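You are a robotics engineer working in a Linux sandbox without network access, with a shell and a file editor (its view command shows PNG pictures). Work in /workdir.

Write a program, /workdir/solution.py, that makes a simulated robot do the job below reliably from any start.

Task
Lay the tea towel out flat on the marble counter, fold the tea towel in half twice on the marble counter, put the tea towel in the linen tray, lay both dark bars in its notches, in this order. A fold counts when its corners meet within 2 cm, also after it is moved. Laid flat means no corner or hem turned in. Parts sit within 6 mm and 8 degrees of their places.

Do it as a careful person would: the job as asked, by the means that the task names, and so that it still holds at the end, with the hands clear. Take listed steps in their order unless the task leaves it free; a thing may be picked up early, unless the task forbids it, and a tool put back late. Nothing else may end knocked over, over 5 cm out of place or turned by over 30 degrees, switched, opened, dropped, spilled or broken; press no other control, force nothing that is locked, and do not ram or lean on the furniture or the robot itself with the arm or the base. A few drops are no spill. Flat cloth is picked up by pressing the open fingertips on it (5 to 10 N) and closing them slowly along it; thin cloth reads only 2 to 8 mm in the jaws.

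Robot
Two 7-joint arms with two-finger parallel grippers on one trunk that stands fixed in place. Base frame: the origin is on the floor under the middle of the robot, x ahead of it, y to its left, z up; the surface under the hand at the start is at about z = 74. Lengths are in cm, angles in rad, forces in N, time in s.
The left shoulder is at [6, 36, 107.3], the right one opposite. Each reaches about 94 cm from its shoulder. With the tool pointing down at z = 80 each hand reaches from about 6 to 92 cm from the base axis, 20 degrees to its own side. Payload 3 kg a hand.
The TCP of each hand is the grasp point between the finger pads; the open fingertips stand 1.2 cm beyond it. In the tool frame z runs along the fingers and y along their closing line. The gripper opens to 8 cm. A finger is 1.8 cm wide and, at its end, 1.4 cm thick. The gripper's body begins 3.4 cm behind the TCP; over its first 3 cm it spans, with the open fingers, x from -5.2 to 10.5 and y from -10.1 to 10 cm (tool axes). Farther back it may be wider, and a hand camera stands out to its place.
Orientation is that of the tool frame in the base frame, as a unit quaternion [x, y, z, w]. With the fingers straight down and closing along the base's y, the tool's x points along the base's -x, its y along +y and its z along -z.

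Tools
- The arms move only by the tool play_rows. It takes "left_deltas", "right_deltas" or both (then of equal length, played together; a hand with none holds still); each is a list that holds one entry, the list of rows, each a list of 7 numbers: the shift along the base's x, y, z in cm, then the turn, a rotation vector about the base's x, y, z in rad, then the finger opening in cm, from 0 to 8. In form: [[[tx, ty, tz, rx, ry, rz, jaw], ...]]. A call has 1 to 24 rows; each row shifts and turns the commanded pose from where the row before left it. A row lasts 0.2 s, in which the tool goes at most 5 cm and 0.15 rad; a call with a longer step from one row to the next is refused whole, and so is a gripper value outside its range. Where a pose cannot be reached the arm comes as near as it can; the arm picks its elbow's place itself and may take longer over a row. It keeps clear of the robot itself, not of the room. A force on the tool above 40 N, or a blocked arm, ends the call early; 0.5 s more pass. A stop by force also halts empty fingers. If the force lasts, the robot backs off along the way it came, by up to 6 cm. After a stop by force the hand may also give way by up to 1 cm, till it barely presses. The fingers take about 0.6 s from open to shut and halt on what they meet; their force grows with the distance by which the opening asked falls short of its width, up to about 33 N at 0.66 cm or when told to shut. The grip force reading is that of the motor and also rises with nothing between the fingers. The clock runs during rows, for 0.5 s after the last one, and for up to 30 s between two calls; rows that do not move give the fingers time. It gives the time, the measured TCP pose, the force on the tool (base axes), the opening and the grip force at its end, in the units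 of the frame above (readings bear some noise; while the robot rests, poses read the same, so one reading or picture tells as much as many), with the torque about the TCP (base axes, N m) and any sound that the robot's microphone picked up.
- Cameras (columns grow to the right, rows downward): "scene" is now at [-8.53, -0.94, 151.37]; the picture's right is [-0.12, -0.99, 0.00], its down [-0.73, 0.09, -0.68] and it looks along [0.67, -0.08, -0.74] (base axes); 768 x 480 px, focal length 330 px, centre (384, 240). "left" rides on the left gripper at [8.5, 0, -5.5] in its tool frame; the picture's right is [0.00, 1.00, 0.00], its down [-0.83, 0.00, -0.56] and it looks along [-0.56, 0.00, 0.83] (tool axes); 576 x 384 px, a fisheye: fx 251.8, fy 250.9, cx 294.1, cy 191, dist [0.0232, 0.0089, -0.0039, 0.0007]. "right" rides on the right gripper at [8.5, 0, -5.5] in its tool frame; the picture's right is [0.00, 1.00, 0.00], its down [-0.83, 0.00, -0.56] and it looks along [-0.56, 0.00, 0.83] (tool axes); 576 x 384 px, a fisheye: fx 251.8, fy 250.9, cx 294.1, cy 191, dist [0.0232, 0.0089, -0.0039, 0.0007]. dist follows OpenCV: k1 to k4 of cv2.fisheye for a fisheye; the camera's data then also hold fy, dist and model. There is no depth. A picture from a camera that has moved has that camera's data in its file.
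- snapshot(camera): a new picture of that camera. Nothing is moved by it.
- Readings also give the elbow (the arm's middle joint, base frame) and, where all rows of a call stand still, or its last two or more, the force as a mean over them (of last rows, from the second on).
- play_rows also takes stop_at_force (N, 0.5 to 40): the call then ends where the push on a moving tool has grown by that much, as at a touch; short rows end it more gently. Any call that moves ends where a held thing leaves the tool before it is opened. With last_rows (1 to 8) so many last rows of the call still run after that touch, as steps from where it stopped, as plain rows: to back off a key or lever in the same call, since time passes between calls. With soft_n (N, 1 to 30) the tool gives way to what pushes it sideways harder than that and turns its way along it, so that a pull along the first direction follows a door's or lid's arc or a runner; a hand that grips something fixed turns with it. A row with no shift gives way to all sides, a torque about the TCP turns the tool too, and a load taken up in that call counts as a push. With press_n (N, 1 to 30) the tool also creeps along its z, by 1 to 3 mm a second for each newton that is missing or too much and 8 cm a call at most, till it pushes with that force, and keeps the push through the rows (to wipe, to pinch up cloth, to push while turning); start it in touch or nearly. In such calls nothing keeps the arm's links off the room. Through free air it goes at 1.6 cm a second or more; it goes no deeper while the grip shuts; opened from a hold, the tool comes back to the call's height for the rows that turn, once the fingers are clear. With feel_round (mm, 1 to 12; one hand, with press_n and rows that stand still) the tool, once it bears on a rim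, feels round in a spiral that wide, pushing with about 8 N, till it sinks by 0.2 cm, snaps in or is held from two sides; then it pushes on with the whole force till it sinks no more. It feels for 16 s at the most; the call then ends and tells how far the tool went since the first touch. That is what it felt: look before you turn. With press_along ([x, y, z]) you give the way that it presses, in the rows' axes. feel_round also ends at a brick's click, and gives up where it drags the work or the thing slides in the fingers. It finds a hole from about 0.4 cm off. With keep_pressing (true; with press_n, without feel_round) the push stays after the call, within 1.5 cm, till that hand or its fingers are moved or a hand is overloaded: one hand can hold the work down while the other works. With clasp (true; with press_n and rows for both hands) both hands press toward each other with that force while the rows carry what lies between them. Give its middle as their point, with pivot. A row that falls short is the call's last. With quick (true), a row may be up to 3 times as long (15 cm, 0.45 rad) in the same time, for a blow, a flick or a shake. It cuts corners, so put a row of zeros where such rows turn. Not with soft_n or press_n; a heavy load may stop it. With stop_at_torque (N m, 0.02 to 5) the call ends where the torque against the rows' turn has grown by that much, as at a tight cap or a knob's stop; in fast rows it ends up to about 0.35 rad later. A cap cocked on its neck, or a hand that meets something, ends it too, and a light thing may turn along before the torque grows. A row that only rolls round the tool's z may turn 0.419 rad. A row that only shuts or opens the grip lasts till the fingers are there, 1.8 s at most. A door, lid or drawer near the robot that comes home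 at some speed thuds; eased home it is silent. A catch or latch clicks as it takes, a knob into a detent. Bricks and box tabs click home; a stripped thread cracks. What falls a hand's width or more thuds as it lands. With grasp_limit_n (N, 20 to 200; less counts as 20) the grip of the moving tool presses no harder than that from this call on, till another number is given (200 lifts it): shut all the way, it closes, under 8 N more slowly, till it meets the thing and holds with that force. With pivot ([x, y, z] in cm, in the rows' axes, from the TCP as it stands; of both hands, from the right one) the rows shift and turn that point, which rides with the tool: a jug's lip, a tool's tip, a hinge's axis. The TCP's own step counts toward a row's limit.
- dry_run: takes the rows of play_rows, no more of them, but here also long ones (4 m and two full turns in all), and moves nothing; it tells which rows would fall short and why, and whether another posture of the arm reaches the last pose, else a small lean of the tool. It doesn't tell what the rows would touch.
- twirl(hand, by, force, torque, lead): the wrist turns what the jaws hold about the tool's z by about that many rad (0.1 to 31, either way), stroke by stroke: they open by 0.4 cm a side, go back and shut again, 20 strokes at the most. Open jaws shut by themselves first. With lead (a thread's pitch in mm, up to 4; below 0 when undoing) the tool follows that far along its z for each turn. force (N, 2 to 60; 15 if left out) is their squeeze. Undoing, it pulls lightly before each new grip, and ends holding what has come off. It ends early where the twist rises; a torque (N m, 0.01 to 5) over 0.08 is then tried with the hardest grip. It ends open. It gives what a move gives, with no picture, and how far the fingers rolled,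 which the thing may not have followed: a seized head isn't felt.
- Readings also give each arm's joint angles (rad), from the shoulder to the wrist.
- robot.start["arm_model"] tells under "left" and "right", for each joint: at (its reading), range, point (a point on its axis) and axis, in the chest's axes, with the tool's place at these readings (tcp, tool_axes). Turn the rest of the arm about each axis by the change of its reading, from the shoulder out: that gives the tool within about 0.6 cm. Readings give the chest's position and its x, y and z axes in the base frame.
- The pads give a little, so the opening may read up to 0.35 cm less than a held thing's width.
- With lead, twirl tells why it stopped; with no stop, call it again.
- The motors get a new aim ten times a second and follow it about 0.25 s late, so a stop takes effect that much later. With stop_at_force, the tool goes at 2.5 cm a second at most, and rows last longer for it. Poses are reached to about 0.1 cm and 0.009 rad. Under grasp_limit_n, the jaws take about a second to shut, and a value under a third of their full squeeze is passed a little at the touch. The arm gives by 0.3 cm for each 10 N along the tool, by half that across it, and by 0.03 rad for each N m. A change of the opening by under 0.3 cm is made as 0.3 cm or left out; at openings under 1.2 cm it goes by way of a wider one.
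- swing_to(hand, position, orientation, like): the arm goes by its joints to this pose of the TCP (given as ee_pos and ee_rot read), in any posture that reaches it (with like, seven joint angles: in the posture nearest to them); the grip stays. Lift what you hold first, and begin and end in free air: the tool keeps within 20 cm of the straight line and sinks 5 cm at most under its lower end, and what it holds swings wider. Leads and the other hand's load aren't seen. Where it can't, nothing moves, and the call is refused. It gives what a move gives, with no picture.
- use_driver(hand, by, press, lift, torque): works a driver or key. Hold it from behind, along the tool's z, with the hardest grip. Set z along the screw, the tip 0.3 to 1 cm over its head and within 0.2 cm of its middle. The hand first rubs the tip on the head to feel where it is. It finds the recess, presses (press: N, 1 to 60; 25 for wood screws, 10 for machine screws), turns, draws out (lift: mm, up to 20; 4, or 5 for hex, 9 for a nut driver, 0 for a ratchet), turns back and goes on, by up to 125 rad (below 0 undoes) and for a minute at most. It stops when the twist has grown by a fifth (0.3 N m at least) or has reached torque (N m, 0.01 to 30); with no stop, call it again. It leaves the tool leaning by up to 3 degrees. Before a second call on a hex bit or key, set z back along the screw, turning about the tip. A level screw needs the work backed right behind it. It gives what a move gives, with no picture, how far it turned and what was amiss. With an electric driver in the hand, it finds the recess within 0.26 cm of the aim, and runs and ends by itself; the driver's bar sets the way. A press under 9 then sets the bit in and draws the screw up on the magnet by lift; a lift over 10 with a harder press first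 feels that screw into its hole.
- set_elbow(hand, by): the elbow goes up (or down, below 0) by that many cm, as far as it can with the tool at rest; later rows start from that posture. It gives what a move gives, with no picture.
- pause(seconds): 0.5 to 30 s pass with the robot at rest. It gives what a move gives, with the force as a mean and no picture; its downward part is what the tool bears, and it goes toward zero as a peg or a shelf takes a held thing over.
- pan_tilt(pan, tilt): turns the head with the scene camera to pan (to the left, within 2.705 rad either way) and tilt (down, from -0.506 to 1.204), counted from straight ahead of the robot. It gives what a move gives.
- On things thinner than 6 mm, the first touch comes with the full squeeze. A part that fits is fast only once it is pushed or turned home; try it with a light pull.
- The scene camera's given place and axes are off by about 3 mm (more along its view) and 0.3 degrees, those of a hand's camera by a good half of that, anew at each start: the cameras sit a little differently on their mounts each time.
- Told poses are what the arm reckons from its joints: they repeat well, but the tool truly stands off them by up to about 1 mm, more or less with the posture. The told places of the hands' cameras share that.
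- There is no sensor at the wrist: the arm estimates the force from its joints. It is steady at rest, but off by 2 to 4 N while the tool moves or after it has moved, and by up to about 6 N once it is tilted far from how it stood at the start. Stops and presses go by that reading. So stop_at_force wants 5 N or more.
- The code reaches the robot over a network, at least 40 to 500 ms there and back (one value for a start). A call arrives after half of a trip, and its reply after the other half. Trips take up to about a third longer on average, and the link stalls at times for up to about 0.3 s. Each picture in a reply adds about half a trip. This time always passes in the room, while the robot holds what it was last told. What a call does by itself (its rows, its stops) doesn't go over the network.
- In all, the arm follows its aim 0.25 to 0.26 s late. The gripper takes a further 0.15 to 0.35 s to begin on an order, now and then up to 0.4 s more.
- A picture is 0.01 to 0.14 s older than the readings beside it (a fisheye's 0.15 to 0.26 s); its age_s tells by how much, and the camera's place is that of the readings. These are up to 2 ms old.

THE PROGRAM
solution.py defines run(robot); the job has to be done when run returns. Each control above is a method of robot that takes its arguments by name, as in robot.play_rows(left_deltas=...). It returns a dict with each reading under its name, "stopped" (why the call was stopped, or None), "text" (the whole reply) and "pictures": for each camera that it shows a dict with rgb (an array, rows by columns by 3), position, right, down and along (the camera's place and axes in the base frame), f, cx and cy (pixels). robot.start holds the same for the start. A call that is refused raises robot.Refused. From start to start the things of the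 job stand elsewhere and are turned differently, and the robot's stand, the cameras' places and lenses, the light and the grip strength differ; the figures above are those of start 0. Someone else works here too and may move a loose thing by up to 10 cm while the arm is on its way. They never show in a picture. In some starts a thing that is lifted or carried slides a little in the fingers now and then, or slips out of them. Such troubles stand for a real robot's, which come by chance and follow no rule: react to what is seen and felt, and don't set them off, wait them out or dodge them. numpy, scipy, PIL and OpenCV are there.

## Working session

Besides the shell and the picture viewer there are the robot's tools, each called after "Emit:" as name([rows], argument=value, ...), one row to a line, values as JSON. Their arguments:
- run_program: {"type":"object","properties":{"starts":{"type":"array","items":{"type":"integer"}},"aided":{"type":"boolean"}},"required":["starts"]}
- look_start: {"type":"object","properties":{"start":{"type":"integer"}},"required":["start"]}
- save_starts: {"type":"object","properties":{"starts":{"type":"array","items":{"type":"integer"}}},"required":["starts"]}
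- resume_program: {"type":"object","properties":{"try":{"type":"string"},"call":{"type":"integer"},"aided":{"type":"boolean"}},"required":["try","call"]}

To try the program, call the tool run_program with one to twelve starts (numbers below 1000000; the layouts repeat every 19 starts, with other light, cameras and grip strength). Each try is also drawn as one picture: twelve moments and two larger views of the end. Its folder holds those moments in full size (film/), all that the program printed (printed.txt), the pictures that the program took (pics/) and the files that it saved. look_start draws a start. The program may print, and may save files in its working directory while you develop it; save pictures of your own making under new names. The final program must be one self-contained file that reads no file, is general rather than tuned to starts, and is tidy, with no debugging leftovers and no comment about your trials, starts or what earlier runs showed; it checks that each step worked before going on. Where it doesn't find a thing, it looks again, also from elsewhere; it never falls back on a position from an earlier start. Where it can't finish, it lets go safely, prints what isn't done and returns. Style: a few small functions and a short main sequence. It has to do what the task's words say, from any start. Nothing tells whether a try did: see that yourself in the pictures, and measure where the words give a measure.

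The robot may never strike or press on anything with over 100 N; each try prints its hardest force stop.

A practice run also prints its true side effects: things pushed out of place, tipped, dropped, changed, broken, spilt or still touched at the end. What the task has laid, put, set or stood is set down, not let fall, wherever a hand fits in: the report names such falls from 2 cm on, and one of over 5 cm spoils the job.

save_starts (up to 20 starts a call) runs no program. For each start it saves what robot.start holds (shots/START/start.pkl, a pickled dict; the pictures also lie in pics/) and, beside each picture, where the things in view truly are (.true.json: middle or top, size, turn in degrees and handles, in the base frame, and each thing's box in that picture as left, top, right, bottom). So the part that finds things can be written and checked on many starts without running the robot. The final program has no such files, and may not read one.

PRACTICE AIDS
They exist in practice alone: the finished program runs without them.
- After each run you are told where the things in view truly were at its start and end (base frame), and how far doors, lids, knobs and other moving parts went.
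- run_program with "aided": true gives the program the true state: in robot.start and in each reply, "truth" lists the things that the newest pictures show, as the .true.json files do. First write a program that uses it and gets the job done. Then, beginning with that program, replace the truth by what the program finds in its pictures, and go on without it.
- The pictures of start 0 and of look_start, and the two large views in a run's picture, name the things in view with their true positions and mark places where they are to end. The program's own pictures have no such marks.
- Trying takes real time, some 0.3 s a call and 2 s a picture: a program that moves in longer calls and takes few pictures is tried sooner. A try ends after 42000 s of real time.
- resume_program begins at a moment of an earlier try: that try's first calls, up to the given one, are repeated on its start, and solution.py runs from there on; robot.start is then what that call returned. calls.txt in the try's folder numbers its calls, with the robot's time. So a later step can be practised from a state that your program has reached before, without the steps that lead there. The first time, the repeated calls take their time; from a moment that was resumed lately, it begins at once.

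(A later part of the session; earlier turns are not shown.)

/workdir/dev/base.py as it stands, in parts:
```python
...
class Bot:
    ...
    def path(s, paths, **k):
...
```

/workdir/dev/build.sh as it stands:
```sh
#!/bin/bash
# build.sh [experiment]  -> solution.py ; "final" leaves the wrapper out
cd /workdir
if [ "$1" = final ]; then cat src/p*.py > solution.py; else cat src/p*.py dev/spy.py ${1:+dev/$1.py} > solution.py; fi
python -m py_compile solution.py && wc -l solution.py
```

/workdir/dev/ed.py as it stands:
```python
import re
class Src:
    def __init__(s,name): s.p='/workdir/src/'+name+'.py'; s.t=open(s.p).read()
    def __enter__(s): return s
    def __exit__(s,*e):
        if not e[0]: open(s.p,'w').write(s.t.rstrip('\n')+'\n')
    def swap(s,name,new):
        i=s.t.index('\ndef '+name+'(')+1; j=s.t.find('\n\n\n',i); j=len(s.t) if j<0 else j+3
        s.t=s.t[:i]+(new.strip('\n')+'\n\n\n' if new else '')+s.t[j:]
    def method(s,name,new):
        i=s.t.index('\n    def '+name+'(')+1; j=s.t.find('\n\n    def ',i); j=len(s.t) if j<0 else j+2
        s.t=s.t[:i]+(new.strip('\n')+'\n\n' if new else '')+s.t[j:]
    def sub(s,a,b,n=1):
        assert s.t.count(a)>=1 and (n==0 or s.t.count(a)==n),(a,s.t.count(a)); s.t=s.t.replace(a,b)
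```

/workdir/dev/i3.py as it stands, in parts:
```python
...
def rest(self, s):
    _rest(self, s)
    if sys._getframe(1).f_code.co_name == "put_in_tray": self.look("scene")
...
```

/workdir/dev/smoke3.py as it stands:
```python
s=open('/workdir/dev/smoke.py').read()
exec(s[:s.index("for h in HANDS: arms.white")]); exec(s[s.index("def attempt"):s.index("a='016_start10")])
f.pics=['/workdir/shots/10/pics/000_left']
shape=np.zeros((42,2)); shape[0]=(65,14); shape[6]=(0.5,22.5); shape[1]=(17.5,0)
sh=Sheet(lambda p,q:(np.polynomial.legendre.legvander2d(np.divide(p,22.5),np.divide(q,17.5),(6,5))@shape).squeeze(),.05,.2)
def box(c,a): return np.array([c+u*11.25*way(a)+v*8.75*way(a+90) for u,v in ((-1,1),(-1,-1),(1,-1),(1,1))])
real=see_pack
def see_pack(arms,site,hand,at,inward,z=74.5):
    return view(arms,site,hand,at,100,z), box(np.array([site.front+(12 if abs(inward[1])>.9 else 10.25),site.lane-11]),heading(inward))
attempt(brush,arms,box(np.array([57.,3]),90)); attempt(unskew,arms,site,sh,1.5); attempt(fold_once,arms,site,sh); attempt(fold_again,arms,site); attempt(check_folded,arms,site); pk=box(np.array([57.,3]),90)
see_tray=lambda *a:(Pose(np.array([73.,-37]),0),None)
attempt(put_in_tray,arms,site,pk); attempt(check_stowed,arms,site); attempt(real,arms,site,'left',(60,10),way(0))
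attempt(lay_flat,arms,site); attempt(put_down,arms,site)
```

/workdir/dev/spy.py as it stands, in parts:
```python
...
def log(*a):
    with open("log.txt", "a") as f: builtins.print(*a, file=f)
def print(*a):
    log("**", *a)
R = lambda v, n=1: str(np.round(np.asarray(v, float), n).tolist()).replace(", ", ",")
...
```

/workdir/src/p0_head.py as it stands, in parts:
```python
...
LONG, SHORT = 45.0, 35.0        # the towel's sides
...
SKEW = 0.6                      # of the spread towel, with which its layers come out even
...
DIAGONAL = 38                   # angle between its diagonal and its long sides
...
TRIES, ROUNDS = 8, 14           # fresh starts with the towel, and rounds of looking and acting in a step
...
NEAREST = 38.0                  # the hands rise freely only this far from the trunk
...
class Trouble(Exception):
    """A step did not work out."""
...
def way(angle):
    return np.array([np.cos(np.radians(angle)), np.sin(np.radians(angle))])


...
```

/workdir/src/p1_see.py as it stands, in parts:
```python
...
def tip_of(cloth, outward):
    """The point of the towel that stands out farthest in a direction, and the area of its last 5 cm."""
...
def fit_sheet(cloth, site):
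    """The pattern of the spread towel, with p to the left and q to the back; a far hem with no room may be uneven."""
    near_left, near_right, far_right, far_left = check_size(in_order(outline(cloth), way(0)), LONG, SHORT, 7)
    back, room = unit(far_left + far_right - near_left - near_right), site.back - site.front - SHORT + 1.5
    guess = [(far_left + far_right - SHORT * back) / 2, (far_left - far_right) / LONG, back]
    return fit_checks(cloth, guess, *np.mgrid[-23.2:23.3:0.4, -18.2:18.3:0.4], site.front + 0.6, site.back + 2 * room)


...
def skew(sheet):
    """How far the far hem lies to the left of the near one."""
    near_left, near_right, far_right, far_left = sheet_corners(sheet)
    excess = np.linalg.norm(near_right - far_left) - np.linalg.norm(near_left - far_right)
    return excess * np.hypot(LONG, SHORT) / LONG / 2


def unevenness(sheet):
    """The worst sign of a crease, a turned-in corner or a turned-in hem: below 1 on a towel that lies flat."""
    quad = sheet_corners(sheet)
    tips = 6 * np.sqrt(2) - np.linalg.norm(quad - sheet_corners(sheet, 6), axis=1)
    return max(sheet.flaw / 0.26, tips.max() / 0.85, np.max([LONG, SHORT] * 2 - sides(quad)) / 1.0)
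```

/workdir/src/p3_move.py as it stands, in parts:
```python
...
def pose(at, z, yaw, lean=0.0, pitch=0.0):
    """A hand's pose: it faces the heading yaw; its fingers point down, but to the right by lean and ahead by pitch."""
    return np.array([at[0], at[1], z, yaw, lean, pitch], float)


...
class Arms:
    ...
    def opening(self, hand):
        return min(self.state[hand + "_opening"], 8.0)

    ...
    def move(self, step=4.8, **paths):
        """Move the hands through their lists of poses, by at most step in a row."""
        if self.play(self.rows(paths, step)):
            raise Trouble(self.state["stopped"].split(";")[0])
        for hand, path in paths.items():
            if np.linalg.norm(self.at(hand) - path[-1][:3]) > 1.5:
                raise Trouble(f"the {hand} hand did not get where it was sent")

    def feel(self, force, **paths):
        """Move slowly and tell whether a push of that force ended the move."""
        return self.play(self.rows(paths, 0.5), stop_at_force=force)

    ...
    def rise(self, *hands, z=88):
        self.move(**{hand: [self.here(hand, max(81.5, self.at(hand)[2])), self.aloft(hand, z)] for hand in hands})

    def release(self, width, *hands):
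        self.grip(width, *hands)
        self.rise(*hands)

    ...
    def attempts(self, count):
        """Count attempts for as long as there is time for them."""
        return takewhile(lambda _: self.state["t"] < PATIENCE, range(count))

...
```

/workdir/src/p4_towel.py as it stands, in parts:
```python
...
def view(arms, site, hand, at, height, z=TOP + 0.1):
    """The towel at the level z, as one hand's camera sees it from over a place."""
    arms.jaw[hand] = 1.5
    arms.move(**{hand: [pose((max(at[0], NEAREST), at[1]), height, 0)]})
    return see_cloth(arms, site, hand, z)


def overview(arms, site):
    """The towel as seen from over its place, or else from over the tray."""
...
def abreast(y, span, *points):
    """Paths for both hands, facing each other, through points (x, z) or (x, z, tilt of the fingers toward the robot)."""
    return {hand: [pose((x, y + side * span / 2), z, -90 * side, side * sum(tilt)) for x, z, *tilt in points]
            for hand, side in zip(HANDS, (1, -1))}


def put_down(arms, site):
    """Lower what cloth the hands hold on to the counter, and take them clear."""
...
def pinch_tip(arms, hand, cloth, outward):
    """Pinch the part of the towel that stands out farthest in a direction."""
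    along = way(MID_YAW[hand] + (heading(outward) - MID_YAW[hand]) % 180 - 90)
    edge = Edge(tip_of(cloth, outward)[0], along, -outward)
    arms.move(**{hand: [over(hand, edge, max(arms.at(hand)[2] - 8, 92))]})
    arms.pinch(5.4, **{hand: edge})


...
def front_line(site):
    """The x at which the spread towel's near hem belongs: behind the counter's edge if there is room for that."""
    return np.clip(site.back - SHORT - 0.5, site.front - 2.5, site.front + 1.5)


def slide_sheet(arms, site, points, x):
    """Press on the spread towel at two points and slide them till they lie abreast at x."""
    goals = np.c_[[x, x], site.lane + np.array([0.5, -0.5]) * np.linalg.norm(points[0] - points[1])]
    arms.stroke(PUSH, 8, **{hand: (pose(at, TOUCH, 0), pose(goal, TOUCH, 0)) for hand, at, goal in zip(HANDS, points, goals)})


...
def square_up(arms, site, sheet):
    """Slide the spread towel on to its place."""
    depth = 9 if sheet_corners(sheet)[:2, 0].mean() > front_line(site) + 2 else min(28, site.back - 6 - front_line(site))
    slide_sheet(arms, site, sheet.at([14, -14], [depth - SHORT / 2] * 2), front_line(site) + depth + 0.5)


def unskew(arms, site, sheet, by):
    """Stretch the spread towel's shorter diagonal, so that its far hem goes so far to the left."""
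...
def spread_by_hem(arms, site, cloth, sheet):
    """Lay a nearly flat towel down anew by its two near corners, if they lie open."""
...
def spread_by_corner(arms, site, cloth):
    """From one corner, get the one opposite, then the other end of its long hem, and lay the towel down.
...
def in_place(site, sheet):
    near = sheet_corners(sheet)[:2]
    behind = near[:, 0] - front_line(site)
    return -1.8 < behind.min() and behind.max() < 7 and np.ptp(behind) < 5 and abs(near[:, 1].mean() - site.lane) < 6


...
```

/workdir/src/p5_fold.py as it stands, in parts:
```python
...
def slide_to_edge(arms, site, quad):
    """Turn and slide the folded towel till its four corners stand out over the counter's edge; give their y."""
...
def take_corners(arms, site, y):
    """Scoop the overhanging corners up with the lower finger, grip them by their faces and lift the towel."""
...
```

```bash
cd /workdir; cat > /tmp/e1.py <<'EOF'
import sys; sys.path.insert(0,'dev')
from ed import Src
with Src('p0_head') as s:
    s.sub("SKEW = 0.6 ", "SKEW = 0.7 ")
with Src('p3_move') as s:
    s.sub("np.clip(stretch, np.clip(spot[2] - 58, 19, 27), 70)", "np.clip(stretch, 27, 70)")
with Src('p4_towel') as s:
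    s.sub("arms.at(hand)[2] > 82 or", "arms.at(hand)[2] > 86 or")
    s.sub('''        cloth = view(arms, site, "right", (site.front + 11, head - 42), 102)
        if head - tip_of(cloth, way(-90))[0][1] > 22:
            return pinch_tip(arms, "right", cloth, way(-90))
''', '''        for _ in range(3):
            cloth = view(arms, site, "right", (site.front + 11, head - 42), 102)
            if head - tip_of(cloth, way(-90))[0][1] < 22:
                break
            with suppress(Trouble):
                pinch_tip(arms, "right", cloth, way(-90))
                return arms.rise("right", z=82)
''')
    s.sub('''    arms.rise("right", z=82)
    arms.move(**abreast(y, span, (site.front + 10, 108)''', '''    arms.move(**abreast(y, span, (site.front + 10, 108)''')
    s.sub("site.front - 2.5, site.front + 1.5)", "site.front - 2.5, max(site.front + 1.5, NEAREST - 2))")
    s.swap('smooth', '''
def smooth(arms, site, sheet):
    """Slide the towel till its near hem hangs over the counter's edge and falls open, and draw it back."""
    x, hem = max(site.front + 2, NEAREST), site.front - 7
    slide_sheet(arms, site, sheet.at([14, -14], [x - hem - SHORT / 2] * 2), x)
    depth = min(30, site.back - 5 - front_line(site))
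    slide_sheet(arms, site, np.array([(hem + depth, site.lane + y) for y in (14, -14)]), front_line(site) + depth)
''')
    s.swap('spread', '''
def spread(arms, site):
    """Lay the towel out flat, and give how it lies."""
    remedies = 0
    for done in arms.attempts(ROUNDS):
        cloth, sheet = overview(arms, site), None
        with suppress(Trouble):
            sheet = fit_sheet(cloth, site)
        uneven = sheet and unevenness(sheet) > 1 + min(0.08 * done, 0.5)
        try:
            if not sheet or sheet.misfit > 0.11 or (uneven and remedies > 2):
                remedies = 0
                spread_by_corner(arms, site, cloth)
            elif uneven:
                remedies += 1
                if remedies % 2 or not spread_by_hem(arms, site, cloth, sheet):
                    smooth(arms, site, sheet)
            elif not in_place(site, sheet):
                square_up(arms, site, sheet)
            elif abs(skew(sheet) - SKEW) > 0.5 + 0.05 * done:
                unskew(arms, site, sheet, SKEW - skew(sheet))
            else:
                return sheet
        except Trouble as trouble:
            print("Spreading the towel again:", trouble)
            put_down(arms, site)
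    raise Trouble("the towel is not laid flat")
''')
with Src('p5_fold') as s:
    s.sub("[side * (LONG / 2 - 2.5)] * 2, [0, 4])", "[side * (LONG / 2 - 2.5)] * 2, np.array([0, 4]) + 0.25 * side)")
    s.sub("(180, 1, 3.8, -25)", "(179, 1.015, 3.8, -25)")
    s.sub('''        log("   pack", R(top.at(LONG / 2, SHORT / 2) - quad[0]), R(top.at(LONG / 2, 0) - quad[1]))\n''', '')
    s.sub('arms.opening("right") < 0.3:', 'arms.opening("right") < 0.37:')
    s.swap('put_in_tray', '''
def put_in_tray(arms, site, pack):
    """Lift the folded towel by its corners and lay it down along its diagonal, into a near corner of the tray."""
    y = slide_to_edge(arms, site, pack)
    tray, _ = see_tray(arms, site)
    take_corners(arms, site, y)
    toward = tray.angle - DIAGONAL
    at = lambda ahead, aside, z, lean=0: pose(tray.at + ahead * way(toward) + aside * way(toward + 90), z, toward + 90, lean)
    arms.move(step=3, right=[at(15.5, 0, 105.5)])
    arms.rest(1)
    arms.move(step=2, right=[at(15, 0, 102), at(15, 0, 99), at(11.5, -1.5, 93), at(3.5, -3.5, 86), at(-3.5, -2.5, 82, 15)])
    arms.feel(10, right=[at(-9, -0.5, 79.4, 20)])
    arms.release(4, "right")
''')
EOF
python /tmp/e1.py; cat >> dev/spy.py <<'EOF'
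_fp = fit_pack
def fit_pack(cloth, quad):
    top = _fp(cloth, quad)
    log("   pack", R(top.at(LONG / 2, SHORT / 2) - quad[0]), R(top.at(LONG / 2, 0) - quad[1]))
    return top
EOF
dev/build.sh; python dev/smoke3.py 2>&1 | tail -5; cat dev/pq.py
```

```text
1353 solution.py
put_in_tray ok None
check_stowed Trouble the towel does not lie neatly in the tray
see_pack Trouble the towel is out of shape
lay_flat ok None
put_down ok None
import sys,re,glob,numpy as np
f=lambda v:'('+','.join(f'{x:+.1f}' for x in v)+')'
for run in sys.argv[1:]:
  for d in sorted(glob.glob(f'runs/{int(run):03d}_start*'),key=lambda s:int(s.split('start')[1])):
    T=None; who=last=''; out=d[9:].replace('start','s'); sk=''; o=''
    for l in open(d+'/log.txt'):
        if l[0].isdigit():
            last,who=who,l.split()[2]; n=l.split()[0]
            if 'fold_again' in who and 'fold_again' not in last:
                i=np.argsort(T[:,1]); A,B=S[:,0].argsort()[:2],S[:,0].argsort()[2:]
                nl,nr=A[np.argsort(-S[A,1])]; fl,fr=B[np.argsort(-S[B,1])]
                out+=f'\n   sk{sk} far-near R{f(T[fr]-T[nr])} L{f(T[fl]-T[nl])} len{T[[nl,fl],1].mean()-T[[nr,fr],1].mean():.1f} {o}'
            if 'fold_once' in who and 'fold_once' not in last: S=T
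            if 'fold_once' in who: o=' '.join(re.findall(r' o([\d.]+)',l)) or o
        if l.startswith('      T'): T=np.array(eval(l.split()[1]))
        if l.startswith('   fit_sheet'): sk=l.split()[4]
        if l.startswith('   fit_pack'):
            D=T[:,None]-T; ref=np.r_[T[[nr,fr],:2].mean(0),74]
            out+=f"\n     {n} {np.linalg.norm(D[...,:2],axis=2).max():.1f}/{np.linalg.norm(D,axis=2).max():.1f} "+' '.join(f(T[k]-ref) for k in (fr,nr,nl,fl))+' '+l.split()[2]
        if l.startswith('   pack'): out+=' '+l[8:].strip()
    print(out)
```

```bash
cd /workdir; cp -r src old/src_075; dev/build.sh f8
```

```text
1354 solution.py
```

Emit:
run_program(starts=[266,267,268,269,270,271,272,273,274,275,276,277], aided=true)

```text
start 266: the program ran to its end; ended at 310 s after 155 calls; force stops 0; side effects: none; picture: runs/075_start266/film.png
truly, at the start (base frame, cm): tea towel middle [66.6, 24.0, 76.1], its own corners [[51.0, 19.4, 74.1], [65.8, 16.9, 74.1], [74.7, 32.6, 74.1], [68.4, 25.5, 81.4]], 22% lying open; marble counter top [74.9, -9.0, 74.0], turned 90.0 degrees; linen tray top [73.5, -47.0, 74.8], turned -90.0 degrees; dark bar middle [51.4, -42.7, 74.8], turned -93.0 degrees; dark bar middle [56.5, -46.5, 74.8], turned -92.0 degrees; wing nut middle [55.0, 47.5, 75.2], turned -120.0 degrees; linen tray middle [73.5, -47.0, 76.3], turned -90.0 degrees; thick washer middle [66.5, 48.5, 74.4], turned -90.0 degrees; pusher block middle [74.0, 47.5, 75.8], turned -90.0 degrees
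truly, at the end (base frame, cm): tea towel middle [73.0, -47.7, 75.1], its own corners [[61.8, -38.8, 74.9], [62.9, -38.5, 75.3], [62.8, -38.5, 75.1], [62.7, -38.8, 76.0]], 26% lying open; marble counter top [74.9, -9.0, 74.0], turned 90.0 degrees; linen tray top [73.3, -47.0, 74.8], turned -90.0 degrees; dark bar middle [79.3, -47.0, 78.0], turned -90.0 degrees; dark bar middle [67.2, -47.2, 78.0], turned -90.0 degrees; linen tray middle [73.3, -47.0, 76.3], turned -90.0 degrees; hopper lid middle [80.5, -68.3, 74.7], turned -90.0 degrees; copper hopper middle [70.5, -72.8, 76.3], turned -90.0 degrees; wing nut middle [55.0, 47.5, 75.2], turned -120.0 degrees; grounds drawer middle [56.4, -72.8, 76.3], turned -90.0 degrees; thick washer middle [66.5, 48.5, 74.4], turned -90.0 degrees; wing nut middle [59.5, 54.5, 75.2], turned -70.0 degrees; ring burr middle [79.5, -78.3, 75.1], turned -20.0 degrees; pusher block middle [74.0, 47.5, 75.8], turned -90.0 degrees; thick washer middle [67.5, 55.0, 74.4], turned -90.0 degrees; follower disc middle [78.0, 55.0, 75.8], turned -90.0 degrees
truly, parts that move: blue mailer left inner wall turns from 90 (shut) to 0 (open) degrees: -0 at the start, -0 to -0 on the way, -0 at the end; blue mailer left front ear turns from 90 (shut) to 0 (open) degrees: -0 at the start, -0 to -0 on the way, -0 at the end; blue mailer front wall turns from 90 (shut) to 0 (open) degrees: 0 at the start, 0 to 0 on the way, 0 at the end

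start 267: the program ran to its end; ended at 432 s after 186 calls; force stops 1, the hardest at 40 N; side effects: none; picture: runs/075_start267/film.png
truly, at the start (base frame, cm): tea towel middle [62.6, 39.8, 76.1], its own corners [[47.0, 38.2, 74.1], [60.8, 33.1, 74.1], [70.7, 48.0, 74.1], [62.8, 39.2, 79.0]], 21% lying open; marble counter top [64.9, 1.0, 74.0], turned 90.0 degrees; linen tray top [63.5, -37.0, 74.8], turned -90.0 degrees; dark bar middle [41.1, -30.3, 74.8], turned -88.0 degrees; dark bar middle [45.9, -35.5, 74.8], turned -91.0 degrees; linen tray middle [63.5, -37.0, 76.3], turned -90.0 degrees; mailer leaflet middle [78.6, 12.9, 88.7], turned -93.0 degrees; hopper lid middle [70.5, -58.3, 74.7], turned -90.0 degrees; copper hopper middle [60.5, -62.8, 76.3], turned -90.0 degrees; grounds drawer middle [46.4, -62.8, 76.3], turned -90.0 degrees
truly, at the end (base frame, cm): tea towel middle [63.0, -38.0, 75.1], its own corners [[51.9, -29.3, 75.7], [52.4, -29.5, 75.1], [52.1, -29.2, 74.9], [52.8, -29.3, 76.4]], 26% lying open; marble counter top [64.9, 1.0, 74.0], turned 90.0 degrees; linen tray top [63.3, -37.0, 74.8], turned -89.0 degrees; dark bar middle [69.3, -36.8, 78.0], turned -89.0 degrees; dark bar middle [57.3, -36.8, 78.0], turned -90.0 degrees; linen tray middle [63.3, -37.0, 76.3], turned -89.0 degrees; hopper lid middle [70.5, -58.3, 74.7], turned -90.0 degrees; copper hopper middle [60.5, -62.8, 76.3], turned -90.0 degrees; wing nut middle [45.0, 57.5, 75.2], turned -120.0 degrees; grounds drawer middle [46.4, -62.8, 76.3], turned -90.0 degrees; thick washer middle [56.5, 58.5, 74.4], turned -90.0 degrees; wing nut middle [49.5, 64.5, 75.2], turned -70.0 degrees; ring burr middle [69.5, -68.3, 75.1], turned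 -20.0 degrees; pusher block middle [64.0, 57.5, 75.8], turned -90.0 degrees; thick washer middle [57.5, 65.0, 74.4], turned -90.0 degrees; follower disc middle [68.0, 65.0, 75.8], turned -90.0 degrees
truly, parts that move: blue mailer left inner wall turns from 90 (shut) to 0 (open) degrees: -0 at the start, -0 to -0 on the way, -0 at the end; blue mailer left outer wall turns from 90 (shut) to 0 (open) degrees: -0 at the start, -0 to -0 on the way, -0 at the end; blue mailer left front ear turns from 90 (shut) to 0 (open) degrees: -0 at the start, -0 to -0 on the way, -0 at the end; blue mailer front wall turns from 90 (shut) to 0 (open) degrees: 0 at the start, 0 to 0 on the way, 0 at the end

start 268: the program ran to its end; ended at 397 s after 213 calls; force stops 1, the hardest at 40 N; side effects: none; picture: runs/075_start268/film.png
truly, at the start (base frame, cm): tea towel middle [63.0, 27.7, 75.9], its own corners [[47.1, 24.6, 74.1], [60.1, 20.2, 74.1], [71.7, 35.6, 74.1], [67.3, 35.7, 74.7]], 21% lying open; marble counter top [70.0, -4.0, 74.0], turned 90.0 degrees; linen tray top [68.5, -42.0, 74.8], turned -90.0 degrees; dark bar middle [45.6, -32.1, 74.8], turned -95.0 degrees; dark bar middle [50.4, -37.3, 74.8], turned -91.0 degrees; linen tray middle [68.5, -42.0, 76.3], turned -90.0 degrees; mailer leaflet middle [86.4, -1.4, 88.7], turned -93.0 degrees; pusher block middle [69.0, 52.5, 75.8], turned -90.0 degrees; thick washer middle [61.5, 53.5, 74.4], turned -90.0 degrees; wing nut middle [50.0, 52.5, 75.2], turned -120.0 degrees
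truly, at the end (base frame, cm): tea towel middle [67.4, -43.0, 75.2], its own corners [[56.6, -33.7, 75.3], [57.6, -34.0, 75.5], [57.3, -33.8, 74.9], [57.4, -33.9, 76.3]], 26% lying open; marble counter top [70.0, -4.0, 74.0], turned 90.0 degrees; linen tray top [68.2, -42.0, 74.8], turned -90.0 degrees; dark bar middle [74.2, -42.1, 78.0], turned -90.0 degrees; dark bar middle [50.6, -16.1, 74.8], turned -90.0 degrees; linen tray middle [68.2, -42.0, 76.3], turned -90.0 degrees; hopper lid middle [75.5, -63.3, 74.7], turned -90.0 degrees; copper hopper middle [65.5, -67.8, 76.3], turned -90.0 degrees; grounds drawer middle [51.4, -67.8, 76.3], turned -90.0 degrees; ring burr middle [74.5, -73.3, 75.1], turned -20.0 degrees; wing nut middle [50.0, 52.5, 75.2], turned -120.0 degrees; thick washer middle [61.5, 53.5, 74.4], turned -90.0 degrees; wing nut middle [54.5, 59.5, 75.2], turned -70.0 degrees; pusher block middle [69.0, 52.5, 75.8], turned -90.0 degrees; thick washer middle [62.5, 60.0, 74.4], turned -90.0 degrees; mill case middle [67.0, -87.8, 79.6], turned -90.0 degrees
truly, parts that move: blue mailer left front ear turns from 90 (shut) to 0 (open) degrees: -0 at the start, -0 to -0 on the way, -0 at the end; blue mailer front wall turns from 90 (shut) to 0 (open) degrees: 0 at the start, 0 to 0 on the way, 0 at the end; blue mailer right front ear turns from 90 (shut) to 0 (open) degrees: -0 at the start, -0 to -0 on the way, -0 at the end; blue mailer right outer wall turns from 90 (shut) to 0 (open) degrees: -0 at the start, -0 to -0 on the way, -0 at the end; blue mailer right inner wall turns from 90 (shut) to 0 (open) degrees: -0 at the start, -0 to -0 on the way, -0 at the end

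start 269: the program ran to its end; ended at 561 s after 214 calls; force stops 0; side effects: none; picture: runs/075_start269/film.png
truly, at the start (base frame, cm): tea towel middle [62.3, 28.4, 76.2], its own corners [[47.6, 22.0, 74.1], [62.6, 21.6, 74.1], [68.8, 38.5, 74.1], [63.6, 25.5, 79.7]], 22% lying open; marble counter top [69.9, -9.0, 74.0], turned 90.0 degrees; linen tray top [68.5, -47.0, 74.8], turned -90.0 degrees; dark bar middle [43.6, -43.6, 74.8], turned -92.0 degrees; dark bar middle [49.4, -45.6, 74.8], turned -79.0 degrees; linen tray middle [68.5, -47.0, 76.3], turned -90.0 degrees; mailer leaflet middle [87.4, -3.2, 88.7], turned -86.0 degrees; pusher block middle [69.0, 47.5, 75.8], turned -90.0 degrees
truly, at the end (base frame, cm): tea towel middle [50.6, 1.6, 74.3], its own corners [[36.3, 3.2, 72.2], [45.6, -12.8, 74.7], [44.4, -14.1, 75.0], [37.3, 2.8, 72.5]], 35% lying open; marble counter top [69.9, -9.0, 74.0], turned 90.0 degrees; linen tray top [68.5, -47.0, 74.8], turned -90.0 degrees; dark bar middle [43.6, -43.6, 74.8], turned -92.0 degrees; dark bar middle [49.4, -45.6, 74.8], turned -79.0 degrees; wing nut middle [50.0, 47.5, 75.2], turned -120.0 degrees; thick washer middle [61.5, 48.5, 74.4], turned -90.0 degrees; wing nut middle [54.5, 54.5, 75.2], turned -70.0 degrees; pusher block middle [69.0, 47.5, 75.8], turned -90.0 degrees; linen tray middle [68.5, -47.0, 76.3], turned -90.0 degrees; thick washer middle [62.5, 55.0, 74.4], turned -90.0 degrees; follower disc middle [73.0, 55.0, 75.8], turned -90.0 degrees

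start 270: the program ran to its end; ended at 526 s after 228 calls; force stops 0; side effects: none; picture: runs/075_start270/film.png
truly, at the start (base frame, cm): tea towel middle [65.4, 37.1, 75.9], its own corners [[49.2, 35.3, 74.1], [64.2, 30.4, 74.1], [74.0, 45.8, 74.1], [70.2, 41.0, 75.1]], 23% lying open; marble counter top [70.0, -4.0, 74.0], turned 90.0 degrees; linen tray top [68.5, -42.0, 74.8], turned -90.0 degrees; dark bar middle [46.2, -42.7, 74.8], turned -90.0 degrees; dark bar middle [51.3, -41.4, 74.8], turned -88.0 degrees; linen tray middle [68.5, -42.0, 76.3], turned -90.0 degrees; grounds drawer middle [51.4, -67.8, 76.3], turned -90.0 degrees; copper hopper middle [65.5, -67.8, 76.3], turned -90.0 degrees; hopper lid middle [75.5, -63.3, 74.7], turned -90.0 degrees; mailer leaflet middle [87.5, -2.2, 88.7], turned -99.0 degrees
truly, at the end (base frame, cm): tea towel middle [59.3, 12.8, 74.1], its own corners [[76.8, 35.5, 74.7], [73.8, -6.7, 75.0], [42.2, -9.7, 74.1], [42.2, 34.0, 75.1]], 98% lying open; marble counter top [70.0, -4.0, 74.0], turned 90.0 degrees; linen tray top [68.5, -42.0, 74.8], turned -90.0 degrees; dark bar middle [46.2, -42.7, 74.8], turned -90.0 degrees; dark bar middle [51.3, -41.4, 74.8], turned -88.0 degrees; wing nut middle [50.0, 52.5, 75.2], turned -120.0 degrees; thick washer middle [61.5, 53.5, 74.4], turned -90.0 degrees; wing nut middle [54.5, 59.5, 75.2], turned -70.0 degrees; linen tray middle [68.5, -42.0, 76.3], turned -90.0 degrees; pusher block middle [69.0, 52.5, 75.8], turned -90.0 degrees; thick washer middle [62.5, 60.0, 74.4], turned -90.0 degrees; follower disc middle [73.0, 60.0, 75.8], turned -90.0 degrees
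truly, parts that move: blue mailer left front ear turns from 90 (shut) to 0 (open) degrees: -0 at the start, -0 to -0 on the way, -0 at the end; blue mailer front wall turns from 90 (shut) to 0 (open) degrees: 0 at the start, 0 to 0 on the way, 0 at the end; blue mailer right front ear turns from 90 (shut) to 0 (open) degrees: -0 at the start, -0 to -0 on the way, -0 at the end

start 271: the program ran to its end; ended at 296 s after 143 calls; force stops 0; side effects: none; picture: runs/075_start271/film.png
truly, at the start (base frame, cm): tea towel middle [70.6, 23.6, 76.0], its own corners [[55.2, 24.0, 74.1], [67.8, 17.2, 74.1], [82.7, 29.5, 74.1], [75.1, 29.5, 75.4]], 21% lying open; marble counter top [75.0, -9.0, 74.0], turned 90.0 degrees; linen tray top [73.5, -47.0, 74.8], turned -90.0 degrees; dark bar middle [50.3, -46.6, 74.8], turned -90.0 degrees; dark bar middle [55.4, -50.1, 74.8], turned 94.0 degrees; linen tray middle [73.5, -47.0, 76.3], turned -90.0 degrees
truly, at the end (base frame, cm): tea towel middle [73.5, -47.8, 75.5], its own corners [[62.0, -40.9, 75.1], [62.0, -41.3, 74.9], [62.7, -37.9, 74.9], [62.3, -40.3, 76.0]], 25% lying open; marble counter top [75.0, -9.0, 74.0], turned 90.0 degrees; linen tray top [73.4, -47.0, 74.8], turned -90.0 degrees; dark bar middle [79.3, -47.0, 78.0], turned -90.0 degrees; dark bar middle [67.3, -47.0, 78.0], turned 90.0 degrees; linen tray middle [73.4, -47.0, 76.3], turned -90.0 degrees; hopper lid middle [80.5, -68.3, 74.7], turned -90.0 degrees; copper hopper middle [70.5, -72.8, 76.3], turned -90.0 degrees; wing nut middle [55.0, 47.5, 75.2], turned -120.0 degrees; grounds drawer middle [56.4, -72.8, 76.3], turned -90.0 degrees; thick washer middle [66.5, 48.5, 74.4], turned -90.0 degrees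; wing nut middle [59.5, 54.5, 75.2], turned -70.0 degrees; ring burr middle [79.5, -78.3, 75.1], turned -20.0 degrees; pusher block middle [74.0, 47.5, 75.8], turned -90.0 degrees; thick washer middle [67.5, 55.0, 74.4], turned -90.0 degrees; follower disc middle [78.0, 55.0, 75.8], turned -90.0 degrees
truly, parts that move: blue mailer left front ear turns from 90 (shut) to 0 (open) degrees: -0 at the start, -0 to -0 on the way, -0 at the end; blue mailer left outer wall turns from 90 (shut) to 0 (open) degrees: -0 at the start, -0 to -0 on the way, -0 at the end; blue mailer front wall turns from 90 (shut) to 0 (open) degrees: -0 at the start, -0 to -0 on the way, -0 at the end; blue mailer right front ear turns from 90 (shut) to 0 (open) degrees: -0 at the start, -0 to -0 on the way, -0 at the end; blue mailer right outer wall turns from 90 (shut) to 0 (open) degrees: -0 at the start, -0 to -0 on the way, -0 at the end; blue mailer right wall top turns from 90 (shut) to 0 (open) degrees: -0 at the start, -0 to -0 on the way, -0 at the end; blue mailer right inner wall turns from 90 (shut) to 0 (open) degrees: -0 at the start, -0 to -0 on the way, -0 at the end

start 272: the program ran to its end; ended at 286 s after 135 calls; force stops 0; side effects: none; picture: runs/075_start272/film.png
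truly, at the start (base frame, cm): tea towel middle [59.9, 17.5, 75.9], its own corners [[44.7, 15.0, 74.1], [59.5, 10.9, 74.2], [68.0, 27.4, 74.1], [58.7, 15.3, 80.3]], 20% lying open; marble counter top [70.0, -14.0, 74.0], turned 90.0 degrees; linen tray top [68.5, -52.0, 74.8], turned -90.0 degrees; dark bar middle [44.4, -49.2, 74.8], turned -87.0 degrees; dark bar middle [49.7, -51.8, 74.8], turned -95.0 degrees; mailer leaflet middle [86.4, -7.9, 88.7], turned -98.0 degrees; pusher block middle [69.0, 42.5, 75.8], turned -90.0 degrees; thick washer middle [61.5, 43.5, 74.4], turned -90.0 degrees; linen tray middle [68.5, -52.0, 76.3], turned -90.0 degrees
truly, at the end (base frame, cm): tea towel middle [68.2, -53.1, 75.2], its own corners [[57.0, -44.7, 75.3], [58.5, -43.6, 75.1], [58.3, -43.3, 74.9], [58.0, -44.4, 76.4]], 26% lying open; marble counter top [70.0, -14.0, 74.0], turned 90.0 degrees; linen tray top [68.5, -52.0, 74.8], turned -90.0 degrees; dark bar middle [74.6, -52.0, 78.0], turned -90.0 degrees; dark bar middle [62.5, -52.0, 78.0], turned -90.0 degrees; linen tray middle [68.5, -52.0, 76.3], turned -90.0 degrees; hopper lid middle [75.5, -73.3, 74.7], turned -90.0 degrees; copper hopper middle [65.5, -77.8, 76.3], turned -90.0 degrees; wing nut middle [50.0, 42.5, 75.2], turned -120.0 degrees; grounds drawer middle [51.4, -77.8, 76.3], turned -90.0 degrees; thick washer middle [61.5, 43.5, 74.4], turned -90.0 degrees; wing nut middle [54.5, 49.5, 75.2], turned -70.0 degrees; pusher block middle [69.0, 42.5, 75.8], turned -90.0 degrees; thick washer middle [62.5, 50.0, 74.4], turned -90.0 degrees; ring burr middle [74.5, -83.3, 75.1], turned -20.0 degrees; follower disc middle [73.0, 50.0, 75.8], turned -90.0 degrees

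start 273: the program ran to its end; ended at 343 s after 165 calls; force stops 0; side effects: none; picture: runs/075_start273/film.png
truly, at the start (base frame, cm): tea towel middle [57.1, 19.9, 76.0], its own corners [[41.4, 24.2, 74.1], [53.5, 14.0, 74.1], [69.8, 21.6, 74.1], [62.9, 31.0, 74.1]], 24% lying open; marble counter top [60.0, -14.0, 74.0], turned 90.0 degrees; linen tray top [58.5, -52.0, 74.8], turned -90.0 degrees; dark bar middle [34.4, -50.7, 74.8], turned -100.0 degrees; dark bar middle [40.2, -51.5, 74.8], turned -90.0 degrees; linen tray middle [58.5, -52.0, 76.3], turned -90.0 degrees; mailer leaflet middle [78.5, -10.1, 88.7], turned -98.0 degrees; wing nut middle [40.0, 42.5, 75.2], turned -120.0 degrees; pusher block middle [59.0, 42.5, 75.8], turned -90.0 degrees; thick washer middle [51.5, 43.5, 74.4], turned -90.0 degrees
truly, at the end (base frame, cm): tea towel middle [57.5, -52.4, 75.2], its own corners [[47.4, -44.5, 75.2], [47.6, -44.8, 75.3], [47.9, -44.8, 75.0], [47.0, -43.5, 76.9]], 26% lying open; marble counter top [60.0, -14.0, 74.0], turned 90.0 degrees; linen tray top [58.4, -52.0, 74.8], turned -90.0 degrees; dark bar middle [52.4, -52.2, 78.0], turned -90.0 degrees; dark bar middle [64.3, -52.1, 78.0], turned -90.0 degrees; linen tray middle [58.4, -52.0, 76.3], turned -90.0 degrees; hopper lid middle [65.5, -73.3, 74.7], turned -90.0 degrees; copper hopper middle [55.5, -77.8, 76.3], turned -90.0 degrees; wing nut middle [40.0, 42.5, 75.2], turned -120.0 degrees; grounds drawer middle [41.4, -77.8, 76.3], turned -90.0 degrees; thick washer middle [51.5, 43.5, 74.4], turned -90.0 degrees; wing nut middle [44.5, 49.5, 75.2], turned -70.0 degrees; pusher block middle [59.0, 42.5, 75.8], turned -90.0 degrees; thick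 washer middle [52.5, 50.0, 74.4], turned -90.0 degrees; ring burr middle [64.5, -83.3, 75.1], turned -20.0 degrees; follower disc middle [63.0, 50.0, 75.8], turned -90.0 degrees
truly, parts that move: blue mailer left front ear turns from 90 (shut) to 0 (open) degrees: -0 at the start, -0 to -0 on the way, -0 at the end; blue mailer front wall turns from 90 (shut) to 0 (open) degrees: 0 at the start, 0 to 0 on the way, 0 at the end

start 274: the program ran to its end; ended at 486 s after 202 calls; force stops 0; side effects: none; picture: runs/075_start274/film.png
truly, at the start (base frame, cm): tea towel middle [64.1, 29.6, 76.4], its own corners [[49.0, 34.7, 74.1], [59.4, 24.3, 74.2], [76.2, 32.4, 74.1], [62.6, 24.4, 78.0]], 20% lying open; marble counter top [69.9, -4.0, 74.0], turned 90.0 degrees; linen tray top [68.5, -42.0, 74.8], turned -90.0 degrees; dark bar middle [44.0, -40.4, 74.8], turned -94.0 degrees; dark bar middle [50.0, -38.5, 74.8], turned -91.0 degrees; mailer leaflet middle [83.2, 5.1, 88.7], turned -91.0 degrees; linen tray middle [68.5, -42.0, 76.3], turned -90.0 degrees
truly, at the end (base frame, cm): tea towel middle [50.7, 4.8, 74.4], its own corners [[36.3, 5.2, 72.1], [45.2, -10.0, 75.1], [44.5, -10.0, 74.9], [37.7, 5.1, 72.3]], 35% lying open; marble counter top [69.9, -4.0, 74.0], turned 90.0 degrees; linen tray top [68.5, -42.0, 74.8], turned -90.0 degrees; dark bar middle [44.0, -40.4, 74.8], turned -94.0 degrees; dark bar middle [50.0, -38.5, 74.8], turned -91.0 degrees; mailer leaflet middle [83.2, 5.1, 88.7], turned -91.0 degrees; linen tray middle [68.5, -42.0, 76.3], turned -90.0 degrees
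truly, parts that move: blue mailer left inner wall turns from 90 (shut) to 0 (open) degrees: -0 at the start, -0 to -0 on the way, -0 at the end; blue mailer left front ear turns from 90 (shut) to 0 (open) degrees: -0 at the start, -0 to -0 on the way, -0 at the end; blue mailer left outer wall turns from 90 (shut) to 0 (open) degrees: -0 at the start, -0 to -0 on the way, -0 at the end; blue mailer front wall turns from 90 (shut) to 0 (open) degrees: 0 at the start, 0 to 0 on the way, 0 at the end

start 275: the program ran to its end; ended at 349 s after 158 calls; force stops 1, the hardest at 54 N; side effects: none; picture: runs/075_start275/film.png
truly, at the start (base frame, cm): tea towel middle [51.8, 35.2, 76.2], its own corners [[35.4, 32.4, 74.1], [49.0, 28.6, 74.1], [62.5, 42.7, 74.1], [57.4, 38.5, 77.5]], 21% lying open; marble counter top [64.9, 1.0, 74.0], turned 90.0 degrees; linen tray top [63.5, -37.0, 74.8], turned -90.0 degrees; dark bar middle [39.1, -29.6, 74.8], turned -92.0 degrees; dark bar middle [45.3, -44.2, 74.8], turned -96.0 degrees; mailer leaflet middle [77.1, 3.1, 88.7], turned -77.0 degrees; linen tray middle [63.5, -37.0, 76.3], turned -90.0 degrees; hopper lid middle [70.5, -58.3, 74.7], turned -90.0 degrees; copper hopper middle [60.5, -62.8, 76.3], turned -90.0 degrees
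truly, at the end (base frame, cm): tea towel middle [63.6, -38.2, 75.2], its own corners [[52.6, -29.6, 75.5], [53.3, -29.0, 75.4], [52.9, -29.0, 74.9], [54.5, -29.2, 76.8]], 26% lying open; marble counter top [64.9, 1.0, 74.0], turned 90.0 degrees; linen tray top [63.5, -37.0, 74.8], turned -90.0 degrees; dark bar middle [69.6, -37.1, 78.0], turned -90.0 degrees; dark bar middle [57.5, -37.1, 78.0], turned -90.0 degrees; linen tray middle [63.5, -37.0, 76.3], turned -90.0 degrees; hopper lid middle [70.5, -58.3, 74.7], turned -90.0 degrees; copper hopper middle [60.5, -62.8, 76.3], turned -90.0 degrees; wing nut middle [45.0, 57.5, 75.2], turned -120.0 degrees; grounds drawer middle [46.4, -62.8, 76.3], turned -90.0 degrees; thick washer middle [56.5, 58.5, 74.4], turned -90.0 degrees; ring burr middle [69.5, -68.3, 75.1], turned -20.0 degrees; wing nut middle [49.5, 64.5, 75.2], turned -70.0 degrees; pusher block middle [64.0, 57.5, 75.8], turned -90.0 degrees; thick washer middle [57.5, 65.0, 74.4], turned -90.0 degrees; follower disc middle [68.0, 65.0, 75.8], turned -90.0 degrees
truly, parts that move: blue mailer front wall turns from 90 (shut) to 0 (open) degrees: 0 at the start, 0 to 0 on the way, 0 at the end; blue mailer right front ear turns from 90 (shut) to 0 (open) degrees: -0 at the start, -0 to -0 on the way, -0 at the end; blue mailer right outer wall turns from 90 (shut) to 0 (open) degrees: -0 at the start, -0 to -0 on the way, -0 at the end; blue mailer right inner wall turns from 90 (shut) to 0 (open) degrees: -0 at the start, -0 to -0 on the way, -0 at the end

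start 276: the program ran to its end; ended at 417 s after 189 calls; force stops 0; side effects: none; picture: runs/075_start276/film.png
truly, at the start (base frame, cm): tea towel middle [63.5, 40.9, 75.9], its own corners [[47.8, 39.8, 74.1], [59.5, 34.5, 74.1], [73.6, 47.8, 74.1], [64.0, 48.0, 74.3]], 23% lying open; marble counter top [74.9, 1.0, 74.0], turned 90.0 degrees; linen tray top [73.5, -37.0, 74.8], turned -90.0 degrees; dark bar middle [47.9, -31.1, 74.8], turned -93.0 degrees; dark bar middle [55.3, -25.4, 74.8], turned 82.0 degrees; linen tray middle [73.5, -37.0, 76.3], turned -90.0 degrees; mailer leaflet middle [92.6, 14.0, 88.7], turned -85.0 degrees
truly, at the end (base frame, cm): tea towel middle [72.9, -37.2, 75.3], its own corners [[61.3, -29.2, 75.5], [61.8, -29.3, 75.0], [61.6, -29.5, 74.9], [62.1, -29.1, 75.8]], 25% lying open; marble counter top [74.9, 1.0, 74.0], turned 90.0 degrees; linen tray top [73.1, -37.0, 74.8], turned -90.0 degrees; dark bar middle [79.1, -36.8, 78.0], turned -90.0 degrees; dark bar middle [67.1, -36.9, 78.0], turned 90.0 degrees; linen tray middle [73.1, -37.0, 76.3], turned -90.0 degrees; hopper lid middle [80.5, -58.3, 74.7], turned -90.0 degrees; copper hopper middle [70.5, -62.8, 76.3], turned -90.0 degrees; wing nut middle [55.0, 57.5, 75.2], turned -120.0 degrees; grounds drawer middle [56.4, -62.8, 76.3], turned -90.0 degrees; thick washer middle [66.5, 58.5, 74.4], turned -90.0 degrees; wing nut middle [59.5, 64.5, 75.2], turned -70.0 degrees; ring burr middle [79.5, -68.3, 75.1], turned -20.0 degrees; pusher block middle [74.0, 57.5, 75.8], turned -90.0 degrees; thick washer middle [67.5, 65.0, 74.4], turned -90.0 degrees; follower disc middle [78.0, 65.0, 75.8], turned -90.0 degrees
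truly, parts that move: blue mailer front wall turns from 90 (shut) to 0 (open) degrees: 0 at the start, 0 to 0 on the way, 0 at the end; blue mailer right front ear turns from 90 (shut) to 0 (open) degrees: -0 at the start, -0 to -0 on the way, -0 at the end; blue mailer right outer wall turns from 90 (shut) to 0 (open) degrees: -0 at the start, -0 to -0 on the way, -0 at the end; blue mailer right inner wall turns from 90 (shut) to 0 (open) degrees: -0 at the start, -0 to -0 on the way, -0 at the end

start 277: the program ran to its end; ended at 305 s after 141 calls; force stops 1, the hardest at 40 N; side effects: none; picture: runs/075_start277/film.png
truly, at the start (base frame, cm): tea towel middle [64.5, 23.9, 76.0], its own corners [[48.5, 22.6, 74.1], [63.2, 17.3, 74.1], [74.0, 31.6, 74.1], [65.2, 24.5, 80.3]], 22% lying open; marble counter top [70.0, -14.0, 74.0], turned 90.0 degrees; linen tray top [68.5, -52.0, 74.8], turned -90.0 degrees; dark bar middle [44.5, -38.0, 74.8], turned 82.0 degrees; dark bar middle [49.6, -50.7, 74.8], turned -90.0 degrees; linen tray middle [68.5, -52.0, 76.3], turned -90.0 degrees; mailer leaflet middle [93.7, -24.3, 88.7], turned -90.0 degrees
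truly, at the end (base frame, cm): tea towel middle [68.3, -53.6, 75.2], its own corners [[57.7, -44.5, 75.7], [58.6, -43.7, 75.1], [58.4, -43.5, 74.9], [59.4, -43.9, 76.1]], 26% lying open; marble counter top [70.0, -14.0, 74.0], turned 90.0 degrees; linen tray top [68.7, -52.0, 74.8], turned -90.0 degrees; dark bar middle [74.7, -51.6, 78.0], turned 90.0 degrees; dark bar middle [62.7, -52.1, 78.0], turned -90.0 degrees; linen tray middle [68.7, -52.0, 76.3], turned -90.0 degrees; hopper lid middle [75.5, -73.3, 74.7], turned -90.0 degrees; copper hopper middle [65.5, -77.8, 76.3], turned -90.0 degrees; wing nut middle [50.0, 42.5, 75.2], turned -120.0 degrees; grounds drawer middle [51.4, -77.8, 76.3], turned -90.0 degrees; thick washer middle [61.5, 43.5, 74.4], turned -90.0 degrees; wing nut middle [54.5, 49.5, 75.2], turned -70.0 degrees; pusher block middle [69.0, 42.5, 75.8], turned -90.0 degrees; ring burr middle [74.5, -83.3, 75.1], turned -20.0 degrees; thick washer middle [62.5, 50.0, 74.4], turned -90.0 degrees; mailer leaflet middle [93.7, -24.3, 88.7], turned -90.0 degrees
truly, parts that move: blue mailer left front ear turns from 90 (shut) to 0 (open) degrees: -0 at the start, -0 to -0 on the way, -0 at the end; blue mailer front wall turns from 90 (shut) to 0 (open) degrees: 0 at the start, 0 to 0 on the way, 0 at the end; blue mailer right front ear turns from 90 (shut) to 0 (open) degrees: -0 at the start, -0 to -0 on the way, -0 at the end; blue mailer right outer wall turns from 90 (shut) to 0 (open) degrees: -0 at the start, -0 to -0 on the way, -0 at the end; blue mailer right inner wall turns from 90 (shut) to 0 (open) degrees: -0 at the start, -0 to -0 on the way, -0 at the end
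```

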